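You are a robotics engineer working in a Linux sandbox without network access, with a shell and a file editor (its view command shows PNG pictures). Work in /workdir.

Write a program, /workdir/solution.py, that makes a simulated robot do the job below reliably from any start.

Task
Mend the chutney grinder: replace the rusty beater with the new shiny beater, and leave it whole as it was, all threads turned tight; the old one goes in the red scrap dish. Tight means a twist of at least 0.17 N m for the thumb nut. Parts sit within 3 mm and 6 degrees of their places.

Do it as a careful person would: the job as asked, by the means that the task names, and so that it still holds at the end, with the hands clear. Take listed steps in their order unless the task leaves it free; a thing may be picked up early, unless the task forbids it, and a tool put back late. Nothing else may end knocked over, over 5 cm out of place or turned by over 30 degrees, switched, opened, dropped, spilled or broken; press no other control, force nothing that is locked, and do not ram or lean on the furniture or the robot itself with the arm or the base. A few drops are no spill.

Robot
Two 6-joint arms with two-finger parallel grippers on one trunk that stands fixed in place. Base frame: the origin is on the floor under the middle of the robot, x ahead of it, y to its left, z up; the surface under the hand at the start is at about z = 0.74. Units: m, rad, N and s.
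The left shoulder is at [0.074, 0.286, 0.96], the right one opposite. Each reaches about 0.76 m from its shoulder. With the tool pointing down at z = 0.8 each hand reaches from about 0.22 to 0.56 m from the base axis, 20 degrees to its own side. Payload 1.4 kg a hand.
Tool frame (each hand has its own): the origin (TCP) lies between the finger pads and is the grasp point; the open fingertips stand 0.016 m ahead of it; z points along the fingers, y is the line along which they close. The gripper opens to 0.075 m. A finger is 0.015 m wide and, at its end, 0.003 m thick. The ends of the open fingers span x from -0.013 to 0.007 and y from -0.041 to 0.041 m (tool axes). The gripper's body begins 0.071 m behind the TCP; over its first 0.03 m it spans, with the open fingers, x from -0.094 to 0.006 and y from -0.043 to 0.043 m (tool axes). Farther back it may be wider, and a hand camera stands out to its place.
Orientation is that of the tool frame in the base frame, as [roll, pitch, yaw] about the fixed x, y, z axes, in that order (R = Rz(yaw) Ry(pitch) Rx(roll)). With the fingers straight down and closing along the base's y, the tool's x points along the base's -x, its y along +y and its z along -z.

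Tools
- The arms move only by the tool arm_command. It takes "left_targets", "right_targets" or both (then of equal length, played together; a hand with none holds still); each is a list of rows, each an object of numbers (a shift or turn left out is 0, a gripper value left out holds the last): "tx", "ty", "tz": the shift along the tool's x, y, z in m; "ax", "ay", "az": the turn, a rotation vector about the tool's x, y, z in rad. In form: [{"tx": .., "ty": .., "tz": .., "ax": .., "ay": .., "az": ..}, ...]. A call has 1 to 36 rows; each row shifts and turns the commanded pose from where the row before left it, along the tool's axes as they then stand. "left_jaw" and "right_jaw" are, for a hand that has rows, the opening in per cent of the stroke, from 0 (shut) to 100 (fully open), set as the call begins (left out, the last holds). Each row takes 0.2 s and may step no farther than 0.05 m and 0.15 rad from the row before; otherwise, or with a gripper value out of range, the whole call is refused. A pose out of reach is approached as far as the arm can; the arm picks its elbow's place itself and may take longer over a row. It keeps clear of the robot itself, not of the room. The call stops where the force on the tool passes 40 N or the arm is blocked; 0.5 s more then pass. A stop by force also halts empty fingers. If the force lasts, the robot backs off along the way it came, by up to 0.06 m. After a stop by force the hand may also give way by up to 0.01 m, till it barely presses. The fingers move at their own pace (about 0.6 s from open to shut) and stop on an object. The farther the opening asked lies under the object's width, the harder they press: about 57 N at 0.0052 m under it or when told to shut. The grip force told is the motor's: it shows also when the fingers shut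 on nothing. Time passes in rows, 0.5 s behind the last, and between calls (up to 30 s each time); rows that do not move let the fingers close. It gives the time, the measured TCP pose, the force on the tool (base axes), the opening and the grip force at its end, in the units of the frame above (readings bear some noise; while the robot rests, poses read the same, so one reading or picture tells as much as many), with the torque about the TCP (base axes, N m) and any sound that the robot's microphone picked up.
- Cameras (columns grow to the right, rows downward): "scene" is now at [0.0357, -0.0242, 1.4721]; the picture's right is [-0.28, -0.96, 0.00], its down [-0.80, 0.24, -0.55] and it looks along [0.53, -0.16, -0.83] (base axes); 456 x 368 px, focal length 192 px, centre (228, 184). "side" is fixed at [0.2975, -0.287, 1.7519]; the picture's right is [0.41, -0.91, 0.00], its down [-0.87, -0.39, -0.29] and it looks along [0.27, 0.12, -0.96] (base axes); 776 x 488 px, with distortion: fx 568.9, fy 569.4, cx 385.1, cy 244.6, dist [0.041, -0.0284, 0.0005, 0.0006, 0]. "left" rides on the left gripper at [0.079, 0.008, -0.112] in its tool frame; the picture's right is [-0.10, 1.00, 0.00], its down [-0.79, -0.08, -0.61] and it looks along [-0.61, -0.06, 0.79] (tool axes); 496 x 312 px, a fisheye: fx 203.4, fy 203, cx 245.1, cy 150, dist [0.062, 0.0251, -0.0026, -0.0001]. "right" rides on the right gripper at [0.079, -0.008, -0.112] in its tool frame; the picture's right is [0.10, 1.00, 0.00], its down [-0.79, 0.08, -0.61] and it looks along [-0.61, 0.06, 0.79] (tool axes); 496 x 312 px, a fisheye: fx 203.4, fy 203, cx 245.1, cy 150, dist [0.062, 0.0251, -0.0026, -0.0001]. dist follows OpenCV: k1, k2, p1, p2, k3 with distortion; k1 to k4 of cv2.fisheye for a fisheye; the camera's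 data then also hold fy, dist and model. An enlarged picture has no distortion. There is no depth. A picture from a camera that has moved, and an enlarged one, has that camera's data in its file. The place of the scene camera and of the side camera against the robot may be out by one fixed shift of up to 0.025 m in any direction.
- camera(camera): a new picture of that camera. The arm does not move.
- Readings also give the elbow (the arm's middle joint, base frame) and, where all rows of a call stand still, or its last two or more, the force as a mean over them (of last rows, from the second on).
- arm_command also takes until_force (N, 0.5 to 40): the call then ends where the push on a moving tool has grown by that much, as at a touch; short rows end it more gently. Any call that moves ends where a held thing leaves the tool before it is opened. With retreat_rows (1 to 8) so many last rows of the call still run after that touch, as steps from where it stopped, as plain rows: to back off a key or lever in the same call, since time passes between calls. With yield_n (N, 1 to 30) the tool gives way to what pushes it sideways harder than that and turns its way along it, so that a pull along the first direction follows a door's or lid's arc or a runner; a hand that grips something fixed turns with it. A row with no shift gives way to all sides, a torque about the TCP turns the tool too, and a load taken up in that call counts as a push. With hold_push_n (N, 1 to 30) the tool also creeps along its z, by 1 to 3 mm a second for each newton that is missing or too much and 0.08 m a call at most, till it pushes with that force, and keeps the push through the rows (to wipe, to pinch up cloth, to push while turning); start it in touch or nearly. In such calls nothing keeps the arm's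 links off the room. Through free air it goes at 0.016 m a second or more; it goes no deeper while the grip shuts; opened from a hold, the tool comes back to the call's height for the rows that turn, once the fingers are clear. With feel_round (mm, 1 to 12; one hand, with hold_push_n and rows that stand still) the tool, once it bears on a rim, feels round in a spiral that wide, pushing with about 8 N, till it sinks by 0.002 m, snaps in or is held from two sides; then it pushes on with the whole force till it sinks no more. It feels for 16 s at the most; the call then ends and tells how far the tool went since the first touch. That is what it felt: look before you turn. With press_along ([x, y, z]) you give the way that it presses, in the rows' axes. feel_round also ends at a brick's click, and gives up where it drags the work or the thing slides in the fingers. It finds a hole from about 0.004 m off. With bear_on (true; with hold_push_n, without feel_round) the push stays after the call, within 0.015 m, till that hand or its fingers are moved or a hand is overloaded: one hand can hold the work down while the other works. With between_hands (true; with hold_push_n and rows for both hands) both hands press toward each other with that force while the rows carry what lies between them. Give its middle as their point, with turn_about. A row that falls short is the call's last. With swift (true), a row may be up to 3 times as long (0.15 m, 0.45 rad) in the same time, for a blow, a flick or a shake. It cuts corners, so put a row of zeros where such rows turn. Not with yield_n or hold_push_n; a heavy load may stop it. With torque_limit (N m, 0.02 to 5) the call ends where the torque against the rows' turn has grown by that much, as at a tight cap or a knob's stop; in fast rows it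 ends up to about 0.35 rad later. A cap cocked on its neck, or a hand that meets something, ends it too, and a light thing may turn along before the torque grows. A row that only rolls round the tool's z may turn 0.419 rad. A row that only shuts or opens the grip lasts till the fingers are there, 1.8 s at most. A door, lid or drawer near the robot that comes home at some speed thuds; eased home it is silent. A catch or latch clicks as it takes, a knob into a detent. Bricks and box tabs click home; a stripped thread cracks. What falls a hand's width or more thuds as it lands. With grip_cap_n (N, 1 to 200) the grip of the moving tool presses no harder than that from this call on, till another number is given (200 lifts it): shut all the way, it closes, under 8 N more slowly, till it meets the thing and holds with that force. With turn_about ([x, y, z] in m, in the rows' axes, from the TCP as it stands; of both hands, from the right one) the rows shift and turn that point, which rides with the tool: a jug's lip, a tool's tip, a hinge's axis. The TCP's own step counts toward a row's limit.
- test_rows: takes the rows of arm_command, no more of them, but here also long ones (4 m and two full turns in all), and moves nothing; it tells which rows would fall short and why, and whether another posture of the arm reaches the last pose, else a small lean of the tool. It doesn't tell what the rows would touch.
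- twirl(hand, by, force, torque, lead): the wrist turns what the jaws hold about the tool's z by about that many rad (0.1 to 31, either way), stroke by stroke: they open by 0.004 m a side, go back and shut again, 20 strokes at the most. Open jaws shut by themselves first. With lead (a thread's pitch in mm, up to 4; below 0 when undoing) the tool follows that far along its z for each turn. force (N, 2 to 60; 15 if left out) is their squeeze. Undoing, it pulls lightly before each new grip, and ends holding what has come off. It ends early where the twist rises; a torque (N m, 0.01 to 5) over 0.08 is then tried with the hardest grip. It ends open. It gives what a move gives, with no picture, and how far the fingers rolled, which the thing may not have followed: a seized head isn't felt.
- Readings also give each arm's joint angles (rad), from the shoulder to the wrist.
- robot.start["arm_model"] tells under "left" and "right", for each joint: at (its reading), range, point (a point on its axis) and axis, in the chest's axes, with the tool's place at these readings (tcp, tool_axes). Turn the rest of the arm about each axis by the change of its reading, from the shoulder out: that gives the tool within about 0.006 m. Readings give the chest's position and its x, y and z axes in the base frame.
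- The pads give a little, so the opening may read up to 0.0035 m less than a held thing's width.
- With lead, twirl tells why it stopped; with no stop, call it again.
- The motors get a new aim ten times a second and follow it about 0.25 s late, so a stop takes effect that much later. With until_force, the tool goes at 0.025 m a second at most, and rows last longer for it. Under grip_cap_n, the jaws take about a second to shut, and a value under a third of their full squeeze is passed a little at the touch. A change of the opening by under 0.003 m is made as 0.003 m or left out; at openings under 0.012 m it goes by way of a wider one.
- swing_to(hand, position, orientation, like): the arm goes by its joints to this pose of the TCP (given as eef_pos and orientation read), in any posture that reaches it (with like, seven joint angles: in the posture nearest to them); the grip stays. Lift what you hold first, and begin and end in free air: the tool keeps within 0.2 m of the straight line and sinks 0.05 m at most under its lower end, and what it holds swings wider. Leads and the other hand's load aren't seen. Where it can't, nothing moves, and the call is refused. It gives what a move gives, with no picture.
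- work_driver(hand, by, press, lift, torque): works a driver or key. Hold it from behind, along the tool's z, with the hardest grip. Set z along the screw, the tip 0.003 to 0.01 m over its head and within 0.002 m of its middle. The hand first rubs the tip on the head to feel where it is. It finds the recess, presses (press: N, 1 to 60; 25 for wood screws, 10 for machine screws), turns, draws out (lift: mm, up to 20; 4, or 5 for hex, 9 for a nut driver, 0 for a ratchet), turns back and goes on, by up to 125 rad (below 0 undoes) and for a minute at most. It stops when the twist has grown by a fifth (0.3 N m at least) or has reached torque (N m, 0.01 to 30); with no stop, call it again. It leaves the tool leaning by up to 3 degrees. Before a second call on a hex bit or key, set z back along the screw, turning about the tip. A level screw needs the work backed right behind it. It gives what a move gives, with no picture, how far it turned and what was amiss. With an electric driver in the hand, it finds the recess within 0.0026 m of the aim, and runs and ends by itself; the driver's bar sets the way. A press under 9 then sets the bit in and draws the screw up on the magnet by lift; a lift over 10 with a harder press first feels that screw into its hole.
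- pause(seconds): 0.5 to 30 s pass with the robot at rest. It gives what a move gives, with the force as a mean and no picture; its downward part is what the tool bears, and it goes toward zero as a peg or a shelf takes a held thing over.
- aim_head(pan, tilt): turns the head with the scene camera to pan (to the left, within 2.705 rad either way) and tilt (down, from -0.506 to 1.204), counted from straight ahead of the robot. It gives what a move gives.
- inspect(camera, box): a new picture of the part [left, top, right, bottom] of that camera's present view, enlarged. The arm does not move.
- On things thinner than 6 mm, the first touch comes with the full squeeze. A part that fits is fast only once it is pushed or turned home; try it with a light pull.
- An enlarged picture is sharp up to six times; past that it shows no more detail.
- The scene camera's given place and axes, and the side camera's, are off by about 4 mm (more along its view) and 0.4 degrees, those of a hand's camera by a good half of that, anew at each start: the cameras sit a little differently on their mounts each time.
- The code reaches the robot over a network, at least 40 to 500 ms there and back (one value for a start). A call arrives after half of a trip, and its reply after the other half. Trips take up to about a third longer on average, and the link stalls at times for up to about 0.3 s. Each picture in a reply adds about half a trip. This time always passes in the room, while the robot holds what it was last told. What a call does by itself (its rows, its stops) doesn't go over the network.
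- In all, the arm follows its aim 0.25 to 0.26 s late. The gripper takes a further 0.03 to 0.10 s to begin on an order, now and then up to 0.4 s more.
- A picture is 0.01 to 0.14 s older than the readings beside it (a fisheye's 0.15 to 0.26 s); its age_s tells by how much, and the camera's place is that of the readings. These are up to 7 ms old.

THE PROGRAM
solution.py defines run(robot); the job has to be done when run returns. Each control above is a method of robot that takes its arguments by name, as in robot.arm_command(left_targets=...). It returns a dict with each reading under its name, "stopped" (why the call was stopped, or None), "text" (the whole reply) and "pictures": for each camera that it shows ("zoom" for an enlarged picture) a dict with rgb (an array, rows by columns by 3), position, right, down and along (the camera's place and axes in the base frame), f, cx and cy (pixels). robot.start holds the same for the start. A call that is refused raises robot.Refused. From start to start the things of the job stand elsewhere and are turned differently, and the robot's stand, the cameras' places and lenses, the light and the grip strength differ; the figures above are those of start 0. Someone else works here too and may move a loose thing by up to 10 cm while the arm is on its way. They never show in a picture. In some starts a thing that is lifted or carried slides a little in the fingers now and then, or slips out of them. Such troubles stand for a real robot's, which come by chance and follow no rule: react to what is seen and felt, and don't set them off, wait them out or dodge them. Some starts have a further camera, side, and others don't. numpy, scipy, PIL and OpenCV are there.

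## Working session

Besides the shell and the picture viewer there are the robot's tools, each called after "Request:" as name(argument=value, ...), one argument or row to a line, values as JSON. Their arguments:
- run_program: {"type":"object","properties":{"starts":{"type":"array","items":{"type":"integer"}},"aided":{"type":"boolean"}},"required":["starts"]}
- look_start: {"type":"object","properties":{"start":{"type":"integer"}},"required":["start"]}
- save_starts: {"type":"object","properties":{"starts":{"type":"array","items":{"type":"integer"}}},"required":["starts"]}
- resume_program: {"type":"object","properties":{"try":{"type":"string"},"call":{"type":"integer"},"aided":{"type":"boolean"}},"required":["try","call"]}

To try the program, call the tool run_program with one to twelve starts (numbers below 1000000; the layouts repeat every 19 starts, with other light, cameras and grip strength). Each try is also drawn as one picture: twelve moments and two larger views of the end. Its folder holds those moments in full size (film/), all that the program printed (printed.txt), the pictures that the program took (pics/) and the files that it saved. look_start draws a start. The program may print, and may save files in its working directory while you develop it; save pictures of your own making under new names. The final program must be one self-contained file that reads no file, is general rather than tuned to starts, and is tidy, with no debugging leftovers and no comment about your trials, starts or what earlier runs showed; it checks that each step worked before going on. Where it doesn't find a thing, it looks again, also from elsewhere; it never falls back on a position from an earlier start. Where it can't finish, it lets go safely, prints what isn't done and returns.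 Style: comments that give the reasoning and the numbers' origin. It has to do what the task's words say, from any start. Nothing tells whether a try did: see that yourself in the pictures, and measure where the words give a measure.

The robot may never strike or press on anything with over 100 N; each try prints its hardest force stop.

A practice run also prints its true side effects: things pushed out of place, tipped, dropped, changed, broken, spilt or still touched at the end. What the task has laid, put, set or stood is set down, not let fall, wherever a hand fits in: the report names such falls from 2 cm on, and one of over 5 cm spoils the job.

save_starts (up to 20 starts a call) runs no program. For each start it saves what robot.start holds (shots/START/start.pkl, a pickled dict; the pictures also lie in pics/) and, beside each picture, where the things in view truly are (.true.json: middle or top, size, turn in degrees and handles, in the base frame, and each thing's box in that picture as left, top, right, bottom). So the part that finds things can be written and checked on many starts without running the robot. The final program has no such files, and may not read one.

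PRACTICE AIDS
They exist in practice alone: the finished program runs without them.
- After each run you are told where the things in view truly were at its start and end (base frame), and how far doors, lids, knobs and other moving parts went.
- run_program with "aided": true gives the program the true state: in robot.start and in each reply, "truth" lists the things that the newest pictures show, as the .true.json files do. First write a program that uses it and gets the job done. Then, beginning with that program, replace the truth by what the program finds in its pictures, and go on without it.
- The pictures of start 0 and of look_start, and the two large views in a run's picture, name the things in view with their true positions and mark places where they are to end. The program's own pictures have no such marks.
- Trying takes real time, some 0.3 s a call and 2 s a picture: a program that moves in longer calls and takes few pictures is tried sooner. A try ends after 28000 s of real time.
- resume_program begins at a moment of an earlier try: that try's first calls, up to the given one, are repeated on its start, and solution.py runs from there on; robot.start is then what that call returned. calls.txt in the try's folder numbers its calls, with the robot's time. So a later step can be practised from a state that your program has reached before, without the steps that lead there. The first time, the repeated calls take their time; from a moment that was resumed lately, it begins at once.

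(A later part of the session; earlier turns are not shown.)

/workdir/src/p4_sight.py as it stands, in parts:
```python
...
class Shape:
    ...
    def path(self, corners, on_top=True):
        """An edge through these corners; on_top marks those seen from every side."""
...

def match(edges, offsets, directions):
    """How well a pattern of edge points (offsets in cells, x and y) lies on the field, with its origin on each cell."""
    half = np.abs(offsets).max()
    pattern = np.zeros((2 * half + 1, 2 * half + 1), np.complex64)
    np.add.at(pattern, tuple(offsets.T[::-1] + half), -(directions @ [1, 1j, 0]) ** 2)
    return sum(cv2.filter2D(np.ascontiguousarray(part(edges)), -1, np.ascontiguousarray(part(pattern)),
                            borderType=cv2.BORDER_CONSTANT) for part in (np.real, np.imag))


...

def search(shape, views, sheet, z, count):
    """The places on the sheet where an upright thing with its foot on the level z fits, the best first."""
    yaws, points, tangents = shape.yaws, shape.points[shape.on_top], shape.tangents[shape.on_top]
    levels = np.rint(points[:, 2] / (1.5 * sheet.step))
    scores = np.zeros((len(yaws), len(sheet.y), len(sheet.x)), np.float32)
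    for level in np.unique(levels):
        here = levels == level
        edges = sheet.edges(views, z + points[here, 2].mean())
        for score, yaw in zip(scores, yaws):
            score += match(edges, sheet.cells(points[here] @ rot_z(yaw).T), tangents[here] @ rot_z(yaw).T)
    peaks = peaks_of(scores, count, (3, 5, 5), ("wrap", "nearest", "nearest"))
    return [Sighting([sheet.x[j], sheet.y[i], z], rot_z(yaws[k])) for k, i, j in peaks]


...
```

```bash
cd /workdir && python3 - <<'EOF'
import sys,re; sys.path.insert(0,'dev')
from sub import sub
s=open('src/p4_sight.py').read()
i=s.index('def match(edges')
new='''def search(shape, views, sheet, z, count):
    """The places on the sheet where an upright thing with its foot on the level z fits, the best first."""
'''
old9=open('dev/src_ctx9/p4_sight.py').read()
print(old9[old9.index('def search('):])
print(open('src/p1_geom.py').read()[:900])
EOF
```

```text
def search(shape, views, sheet, z, count):
    """The places on the sheet where an upright thing with its foot on the level z fits, the best first."""
    yaws, points, tangents = shape.yaws, shape.points[shape.on_top], shape.tangents[shape.on_top]
    levels = np.rint(points[:, 2] / (1.5 * sheet.step))
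    half = int(np.hypot(points[:, 0], points[:, 1]).max() / sheet.step) + 1
    scores = np.zeros((len(yaws), len(sheet.y), len(sheet.x)), np.float32)
    for level in np.unique(levels):
        here = levels == level
        edges = sheet.edges(views, z + points[here, 2].mean())
        for score, yaw in zip(scores, yaws):
            cells = np.rint((points[here] @ rot_z(yaw).T)[:, 1::-1] / sheet.step).astype(int) + half
            pattern = np.zeros((2 * half + 1, 2 * half + 1), np.complex64)
            np.add.at(pattern, tuple(cells.T), -(tangents[here] @ rot_z(yaw).T @ [1, 1j, 0]) ** 2)
            for part in (np.real, np.imag):
                score += cv2.filter2D(np.ascontiguousarray(part(edges)), -1, np.ascontiguousarray(part(pattern)),
                                      borderType=cv2.BORDER_CONSTANT)
    peaks = np.argwhere(scores == ndimage.maximum_filter(scores, (3, 5, 5), mode=("wrap", "nearest", "nearest")))
    peaks = peaks[np.argsort(-scores[tuple(peaks.T)])[:count]]
    return [Sighting([sheet.x[j], sheet.y[i], z], rot_z(yaws[k])) for k, i, j in peaks]



from collections import namedtuple
from contextlib import suppress
from itertools import product, takewhile

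import cv2
import numpy as np
from scipy import ndimage
from scipy.linalg import block_diag
from scipy.optimize import least_squares
from scipy.spatial.transform import Rotation

UP = np.array([0.0, 0.0, 1.0])
SIDE = {"left": 1, "right": -1}
TABLE_Z = 0.74


class Failed(Exception):
    """A step could not be done; the text says which."""


# ---------------------------------------------------------------- geometry

def turn(vector):
    return Rotation.from_rotvec(vector).as_matrix()


def turn_of(matrix):
    return Rotation.from_matrix(matrix).as_rotvec()


def rot_x(a):
    c, s = np.cos(a), np.sin(a)
    return np.array([[1, 0, 0], [0, c, -s], [0, s, c]])


def rot_y(a):
    c, s = np.cos(a), np.sin(a)
    return np.array([[c, 0, s], [0, 1, 0], [-s, 0, c]])


def rot_z(a):
  
```

```bash
cd /workdir && wc -l src/* && cat dev/b.sh dev/final.sh && cat dev/t6.py
```

```text
    15 src/head.txt
   192 src/p1_geom.py
   196 src/p2_calib.py
   233 src/p3_arm.py
   259 src/p4_sight.py
    85 src/p5_shapes.py
   588 src/p6_bench.py
    40 src/p7_moves.py
   643 src/p8_job.py
    13 src/p9_run.py
  2264 total
#!/bin/bash
cd /workdir; cat src/p[0-9]*.py dev/devlib.py dev/devrun.py "$@" > solution.py; cp solution.py dev/lib.py; python3 -m pyflakes solution.py 2>/dev/null | grep -v "imported but" ; python3 -c "import ast;ast.parse(open('/workdir/solution.py').read())"
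#!/bin/bash
cd /workdir; cat src/head.txt src/p[0-9]*.py | grep -v '# DEV$' | python3 -c "import sys;sys.stdout.write(sys.stdin.read().rstrip()+'\n')" > solution.py
python3 -m pyflakes solution.py; python3 -c "import ast;ast.parse(open('/workdir/solution.py').read())"; wc solution.py; grep -n "dbg\|log_\|DEV" solution.py
from tcases import *
import time
from numpy.lib.stride_tricks import sliding_window_view
P=dict(dil=3,grid=0.002,ring=1.0,chance=0.0,local=0.0,k=1.0,n=12)
for a in sys.argv[1:]:
    if '=' in a: k,v=a.split('='); P[k]=float(v)
def st(shape, views, places, count):
    around, middle = places.mean((0, 1, 2)), shape.points[:, 2].max() / 2 * UP
    size=np.linalg.norm(shape.points-middle,axis=1).max()
    step=P['k']*shape.spacing
    half=int(1.6*size/step); reach = np.ptp(places[..., 0]) / 2 + 0.008
    sheet = Sheet(around - reach - half*step, around + reach+half*step, step)
    n=len(sheet.x)-2*half
    W=[]
    for view in views:
        field=sheet.edges([view], around[2])
        C=[]
        for k in range(12):
            c=cv2.dilate(np.maximum((-field*np.exp(-2j*np.pi*k/12)).real,0).astype(np.float32),np.ones((int(P['dil']),)*2,np.uint8))
            C.append(c-P['chance']-P['local']*cv2.GaussianBlur(c,(0,0),0.006/step))
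        W.append(sliding_window_view(np.array(C),(n,n),axis=(1,2)))
    cells = [np.clip(sheet.cells(view.carry(places, around[2]) - around + reach), 0, n-1) for view in views]
    cells=[np.moveaxis(c@[1,n],0,-1) for c in cells]
    N=int(P['n'])
    turns = [turn(tilt * axis) @ rot_z(yaw) for tilt in np.linspace(0, np.pi, N+1)
             for axis in circle(1, int(2*N * np.sin(tilt)) + 1) for yaw in shape.yaws[::3]]
    r=int(round(0.008/P['grid'])); ring=cv2.circle(np.zeros((2*r+1,2*r+1),np.uint8),(r,r),r,1)
    found=[]
    for R in turns:
        score = 0
        for view, w, cell in zip(views, W, cells):
            points, tangents = shape.seen_from((view.p - around) @ R + middle)
            at, ahead = (view.carry(around + (p - middle) @ R.T, around[2]) for p in (points, points + 1e-5 * tangents))
            k=np.rint(np.angle((ahead-at)@[1,1j,0])*12/np.pi).astype(int)%12
            x,y=np.clip(sheet.cells(at-around)+half,0,2*half).T
            score=score+w[k,y,x].sum(0).ravel()[cell]
        score=score-P['ring']*cv2.dilate(score,ring)
        i,j,h=np.unravel_index(score.argmax(),score.shape)
        found.append((score.max(),Sighting(places[h,i,j]-R@middle,R)))
    found.sort(key=lambda f:-f[0])
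    return [f[1] for f in found[:count]]
def side(shape,V,s):
    return max(refine(shape,V,Sighting(s.p+d,s.R),[0.001]*3+[0.02]*3,0.001).fit for d in circle(0.008,12))
def one(c):
    V=views(c); part=part_of(c); shape=part.loose_shape; around=c['around']; t0=time.process_time()
    T=np.array(c['true']['centre'])
    sheet=Sheet(around-0.06,around+0.06,P['grid'])
    low=min((0.004,0.018,0.038),key=lambda l:abs(around[2]+l+0.006-T[2]))
    places=np.array([sheet.points(around[2]+low+rise) for rise in np.arange(7)*0.002])
    G=st(shape,V,places,40); t1=time.process_time()-t0
    for k,g in enumerate(G):
        if np.linalg.norm(g.p+g.R[:,2]*part.height/2-T)<0.012:
            s=refine(shape,V,g,[0.003]*3+[0.15]*3,3*shape.spacing); t=np.degrees(s.tilt)
            if s.fit>0.47 and min(abs(t-c['true']['tilt']),abs(180-t-c['true']['tilt']))<15: return '%s=%d(%.2f)'%(c['id'],k,s.fit),t1
    return '%s=--'%c['id'],t1
if __name__=='__main__':
    from multiprocessing import Pool
    ids=[a for a in sys.argv[1:] if '=' not in a] or 'd18 d27 d30 d33 d9 d26 d35 d0 53.0:44 53.1:46 53.11:75 53.2:71 53.5:61 53.5:65 53.5:77 53.9:58 53.9:66 53.11:57'.split()
    C=[c for c in allcases() if c['id'] in ids]
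    with Pool(2) as Q: R=Q.map(one,C,1)
    print(sys.argv[1:],' '.join(r[0] for r in R),'cpu %.1f'%np.mean([r[1] for r in R]))
```

```bash
cd /workdir && cat src/p4_sight.py
```

```text
# ---------------------------------------------------------------- finding things by their edges

def blocked(eye, points, solid):
    """Whether a convex solid (rows of normal and offset, normal . x <= offset) hides each point."""
    start = solid[:, 3] - solid[:, :3] @ eye
    closing = (points - eye) @ solid[:, :3].T
    share = start / np.where(np.abs(closing) < 1e-12, 1e-12, closing)
    enters = np.where(closing < 0, share, 0).max(-1)
    leaves = np.where(closing >= 0, share, 1).min(-1)
    return enters < leaves


def gripper_solids(opening):
    """The gripper's body and fingers in the tool's axes, about 1 mm larger than they are.

    A finger is a wedge, straight on the camera's side and flaring at 45 degrees on the far side;
    it thickens slowly at first, then fast.
    """
    gap = opening / 2
    solids = [[[0, 0, 1, -0.065], [1, 0, 0, 0.01], [-1, 0, 0, 0.07], [0, 1, 0, 0.048], [0, -1, 0, 0.048]]]
    for s in (1, -1):
        wedge = [[0, 0, 1, 0.0165], [1, 0, 0, 0.0065], [-1, 0, 1, 0.021], [0, -s, 0, 0.0003 - gap]]
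        solids += [wedge + [[0, s, 0.2, gap + 0.0072]], wedge + [[0, s, 0.52, gap + 0.004], [0, s, 0, gap + 0.027]]]
    return [np.array(solid) for solid in solids]


def edge_field(image, blur):
    """Edges as complex numbers of twice their normal's angle, about 1 on a clean edge of any contrast."""
    image = cv2.GaussianBlur(np.log(image + 25.0, dtype=np.float32), (0, 0), blur)
    slope = (cv2.Sobel(image, -1, 1, 0, scale=0.125) + 1j * cv2.Sobel(image, -1, 0, 1, scale=0.125)) * blur
    energy = (np.abs(slope) ** 2).sum(-1)
    # Dividing by the energy round about keeps each edge's peak and plays down busy reflections;
    # 0.015 is about the slope that the cameras' grain makes.
    return (slope ** 2).sum(-1) / (0.5 * energy + cv2.GaussianBlur(energy, (0, 0), 2.5 * blur) + 0.015 ** 2)


class Sheet:
    """A level piece of the room, as pictures look when they are laid flat on it (rows y, columns x)."""

    def __init__(self, low, high, step):
        self.step = step
        self.x, self.y = (np.arange(a, b + step / 2, step) for a, b in zip(low[:2], high[:2]))

    def points(self, z):
        return np.stack(np.broadcast_arrays(self.x[None, :], self.y[:, None], z), -1)

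    def cells(self, offsets):
        return np.rint(offsets[..., :2] / self.step).astype(int)

    def lay(self, view, z):
        """The picture on the level z, and where it shows that level."""
        points = self.points(z)
        pixels = view.project(points)
        shown = view.shows(points, pixels)
        distance = np.linalg.norm(points[shown] - view.p, axis=-1).mean() if shown.any() else 1.0
        blur = max(0.35 * self.step * view.f[0] / distance, 0.4)
        return view.sample(cv2.GaussianBlur(view.rgb.astype(np.float32), (0, 0), blur), pixels), shown

    def edges(self, views, z):
        """The views' mean edge field on the level z; near views count most."""
        total, weights = 0, 0
        for view in views:
            image, shown = self.lay(view, z)
            sharpness = (view.f[0] * self.step / np.linalg.norm(self.points(z) - view.p, axis=-1)) ** 2
            weight = ndimage.binary_erosion(shown, iterations=2) * np.minimum(sharpness, 2)
            total, weights = total + weight * edge_field(image, 1.0), weights + weight
        return (total / (weights + 0.15 * np.max(weights) + 1e-6)).astype(np.complex64)


class Shape:
    """A thing's edges in its own axes (z up from its foot), and the solids that hide them."""

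    def __init__(self, spacing, yaws=1, period=2 * np.pi):
        self.spacing = spacing                          # between edge points
        self.yaws = np.arange(yaws) * period / yaws     # the turns that a search tries
        self.points, self.tangents, self.on_top = np.zeros((0, 3)), np.zeros((0, 3)), np.zeros(0, bool)
        self.walls, self.solids = [], []

    def path(self, corners, on_top=True):
        """An edge through these corners; on_top marks those seen from every side."""
        corners = np.array(corners, float)
        length = np.r_[0, np.cumsum(np.linalg.norm(np.diff(corners, axis=0), axis=1))]
        count = max(int(length[-1] / self.spacing), 2)
        at = (np.arange(count) + 0.5) * length[-1] / count
        points, ahead = (np.stack([np.interp(s, length, c) for c in corners.T], 1) for s in (at, at + 1e-6))
        self.points = np.r_[self.points, points]
        self.tangents = np.r_[self.tangents, (ahead - points) / 1e-6]
        self.on_top = np.r_[self.on_top, np.full(count, on_top)]
        return self

    def ring(self, radius, z, on_top=True):
        return self.path([radius * heading(a) + z * UP for a in np.linspace(0, 2 * np.pi, 121)], on_top)

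    def cylinder(self, radius, low, high):
        """An upright wall: it has two outlines, and hides what is behind it."""
        self.walls.append((radius, low, high))
        sides = [[*heading(a), 0.96 * radius] for a in np.arange(16) * np.pi / 8]
        self.solids.append(np.array(sides + [[0, 0, 1, high - 0.0003], [0, 0, -1, -low - 0.0003]]))
        return self

    def block(self, low, high):
        self.solids.append(np.c_[np.r_[np.eye(3), -np.eye(3)], np.r_[high, np.negative(low)] - 0.0003])
        return self

    def seen_from(self, eye):
        points, tangents = [self.points], [self.tangents]
        for radius, low, high in self.walls:
            if np.hypot(*eye[:2]) > 1.5 * radius:
                heights = np.arange(low + self.spacing / 2, high, self.spacing)[:, None] * UP
                for s in (1, -1):
                    side = np.arctan2(eye[1], eye[0]) + s * np.arccos(radius / np.hypot(*eye[:2]))
                    points.append(radius * heading(side) + heights)
                    tangents.append(UP + 0 * heights)
        points, tangents = np.concatenate(points), np.concatenate(tangents)
        seen = np.ones(len(points), bool)
        for solid in self.solids:
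            seen &= ~blocked(eye, points, solid)
        return points[seen], tangents[seen]


class Sighting:
    """Where a thing is (its foot p and its axes R), with the edge strength found at each point in view."""

    def __init__(self, p, R, strengths=()):
        self.p, self.R = np.array(p, float), R
        self.fit = np.sum(strengths) / (len(strengths) + 10)        # 0 to about 1
        # Rivals are ranked by what they explain beyond chance (0.3 a point, in a busy patch);
        # by the mean, a pose would gain from turning its faint edges out of sight.
        self.evidence = np.sum(strengths) - 0.3 * len(strengths)

    @property
    def yaw(self):
        return np.arctan2(self.R[1, 0] - self.R[0, 1], self.R[0, 0] + self.R[1, 1])

    @property
    def tilt(self):
        return np.arccos(np.clip(self.R[2, 2], -1, 1))


def strongest(sightings):
    return max(sightings, key=lambda sighting: sighting.evidence)


def edge_profiles(shape, view, p, R, nudge, reach):
    """Across each visible edge point: offsets, the edge strength there, and how the offset grows
    with the pose and with a nudge of the picture (in rad). Offsets count in widths of the blur."""
    points, tangents = shape.seen_from((view.p - p) @ R)
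    arms, tangents = points @ R.T, tangents @ R.T
    pixels = view.project(p + arms)
    shown = view.shows(p + arms, pixels)
    arms, tangents, pixels = arms[shown], tangents[shown], pixels[shown]
    by_shift = np.stack([view.project(p + arms + 1e-5 * axis) - pixels for axis in np.eye(3)], -1) / 1e-5
    normal = np.einsum("nij,nj->ni", by_shift, tangents) @ [[0, 1], [-1, 0]]
    normal /= np.linalg.norm(normal, axis=1, keepdims=True) + 1e-9
    slope = np.einsum("ni,nij->nj", normal, by_shift)
    scale = view.f[0] / np.linalg.norm(p - view.p)
    blur = float(np.clip(np.round(0.3 * shape.spacing * scale) * 0.4, 0.8, 2.0))
    if blur not in view.fields:
        field = edge_field(view.rgb, blur)
        view.fields[blur] = np.stack([field.real, field.imag], -1).astype(np.float32)
    offsets = np.linspace(-1, 1, 41) * (reach * scale + 3 * blur)
    across = (pixels + nudge * view.f)[:, None] + offsets[:, None] * normal[:, None]
    strength = np.maximum((view.sample(view.fields[blur], across) @ [1, 1j] * (normal @ [1, -1j])[:, None] ** 2).real, 0)
    return offsets / blur + 0 * strength, strength, np.c_[slope, np.cross(arms, slope)] / blur, normal * view.f / blur


def refine(shape, views, start, spread, reach):
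    """Pulls a sighting onto the edges in the views.

    spread tells how far it may be off (x, y, z, then the three turns); reach is how far round each
    edge point the search goes. Each point is drawn to the edges near it, over a narrowing range.
    The gears' play leaves each picture out by about 0.003 rad, so each may shift by itself too.
    """
    spread = np.r_[spread, np.full(2 * len(views), 0.003 if len(views) > 1 else 1e-6)]
    p, R, x = start.p, start.R, np.zeros(len(spread))
    for share in (1.0, 0.5, 0.2, 0.0):
        parts = [edge_profiles(shape, view, p, R, x[6 + 2 * i:8 + 2 * i], share * reach) for i, view in enumerate(views)]
        offsets, strength, by_pose, by_nudge = zip(*parts)
        offsets, strength = np.concatenate(offsets), np.concatenate(strength)
        slopes = np.c_[np.concatenate(by_pose), block_diag(*by_nudge)]
        if len(slopes) < 15:
            return Sighting(start.p, start.R)
        step = np.zeros(len(x))
        for narrow in (0.5, 0.5, 0.35, 0.35, 0.25, 0.25):
            width = np.maximum(narrow * offsets[:, -1], 1.0)
            pull = strength ** 3 * np.exp(-0.5 * ((offsets - (slopes @ step)[:, None]) / width[:, None]) ** 2)
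            target = (pull * offsets).sum(1) / (pull.sum(1) + 1e-9)
            # Neighbouring points err alike, so each counts for less than its own width would say.
            weight = 0.3 * pull.max(1) / (pull.max(1) + 0.1) / width ** 2
            normal = slopes.T @ (weight[:, None] * slopes) + np.diag(spread ** -2.0)
            step = np.linalg.solve(normal, slopes.T @ (weight * target) - x / spread ** 2)
        x += step
        p, R = start.p + x[:3], turn(x[3:6]) @ start.R
    near = np.abs(offsets - (slopes @ step)[:, None]) < 0.6
    found = Sighting(p, R, (strength * near).max(1))
    found.nudges = x[6:].reshape(-1, 2)  # DEV
    return found


def best_yaw(shape, views, p):
    """The yaw at which an upright thing at p fits best."""
    def evidence(yaw):
        strength = np.concatenate([edge_profiles(shape, view, p, rot_z(yaw), np.zeros(2), 0)[1] for view in views])
        return Sighting(p, rot_z(yaw), strength[:, 12:29].max(1)).evidence
    return max(shape.yaws, key=evidence)


def match(edges, offsets, directions):
    """How well a pattern of edge points (offsets in cells, x and y) lies on the field, with its origin on each cell."""
    half = np.abs(offsets).max()
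    pattern = np.zeros((2 * half + 1, 2 * half + 1), np.complex64)
    np.add.at(pattern, tuple(offsets.T[::-1] + half), -(directions @ [1, 1j, 0]) ** 2)
    return sum(cv2.filter2D(np.ascontiguousarray(part(edges)), -1, np.ascontiguousarray(part(pattern)),
                            borderType=cv2.BORDER_CONSTANT) for part in (np.real, np.imag))


def peaks_of(scores, count, size, mode="nearest"):
    peaks = np.argwhere(scores == ndimage.maximum_filter(scores, size, mode=mode))
    return [tuple(peak) for peak in peaks[np.argsort(-scores[tuple(peaks.T)])[:count]]]


def search(shape, views, sheet, z, count):
    """The places on the sheet where an upright thing with its foot on the level z fits, the best first."""
    yaws, points, tangents = shape.yaws, shape.points[shape.on_top], shape.tangents[shape.on_top]
    levels = np.rint(points[:, 2] / (1.5 * sheet.step))
    scores = np.zeros((len(yaws), len(sheet.y), len(sheet.x)), np.float32)
    for level in np.unique(levels):
        here = levels == level
        edges = sheet.edges(views, z + points[here, 2].mean())
        for score, yaw in zip(scores, yaws):
            score += match(edges, sheet.cells(points[here] @ rot_z(yaw).T), tangents[here] @ rot_z(yaw).T)
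    peaks = peaks_of(scores, count, (3, 5, 5), ("wrap", "nearest", "nearest"))
    return [Sighting([sheet.x[j], sheet.y[i], z], rot_z(yaws[k])) for k, i, j in peaks]


def search_tumbled(shape, views, places, count):
    """Like search(), for a thing that lies any way up with its middle on one of a block of places.

    Turns are tried 15 degrees apart. Each picture is laid flat and matched with the edges as they would show in it.
    """
    around, middle = places.mean((0, 1, 2)), shape.points[:, 2].max() / 2 * UP
    reach = np.ptp(places[..., 0]) / 2 + 0.04
    sheet = Sheet(around - reach, around + reach, 1.2 * shape.spacing)
    fields = [sheet.edges([view], around[2]) for view in views]
    cells = [np.clip(sheet.cells(view.carry(places, around[2]) - around + reach), 0, len(sheet.x) - 2) for view in views]
    turns = [turn(tilt * axis) @ rot_z(yaw) for tilt in np.linspace(0, np.pi, 13)
             for axis in circle(1, int(24 * np.sin(tilt)) + 1) for yaw in shape.yaws[::3]]
    scores, best = np.zeros(places.shape[:3]), np.zeros(places.shape[:3], int)
    for i, R in enumerate(turns):
        score = 0
        for view, field, cell in zip(views, fields, cells):
            points, tangents = shape.seen_from((view.p - around) @ R + middle)
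            at, ahead = (view.carry(around + (p - middle) @ R.T, around[2]) for p in (points, points + 1e-5 * tangents))
            directions = (ahead - at) / np.maximum(np.linalg.norm(ahead - at, axis=1, keepdims=True), 1e-5)
            score = score + match(field, sheet.cells(at - around), directions)[cell[..., 1], cell[..., 0]]
        best[score > scores], scores = i, np.maximum(score, scores)
    return [Sighting(places[peak] - turns[best[peak]] @ middle, turns[best[peak]]) for peak in peaks_of(scores, count, 3)]
```

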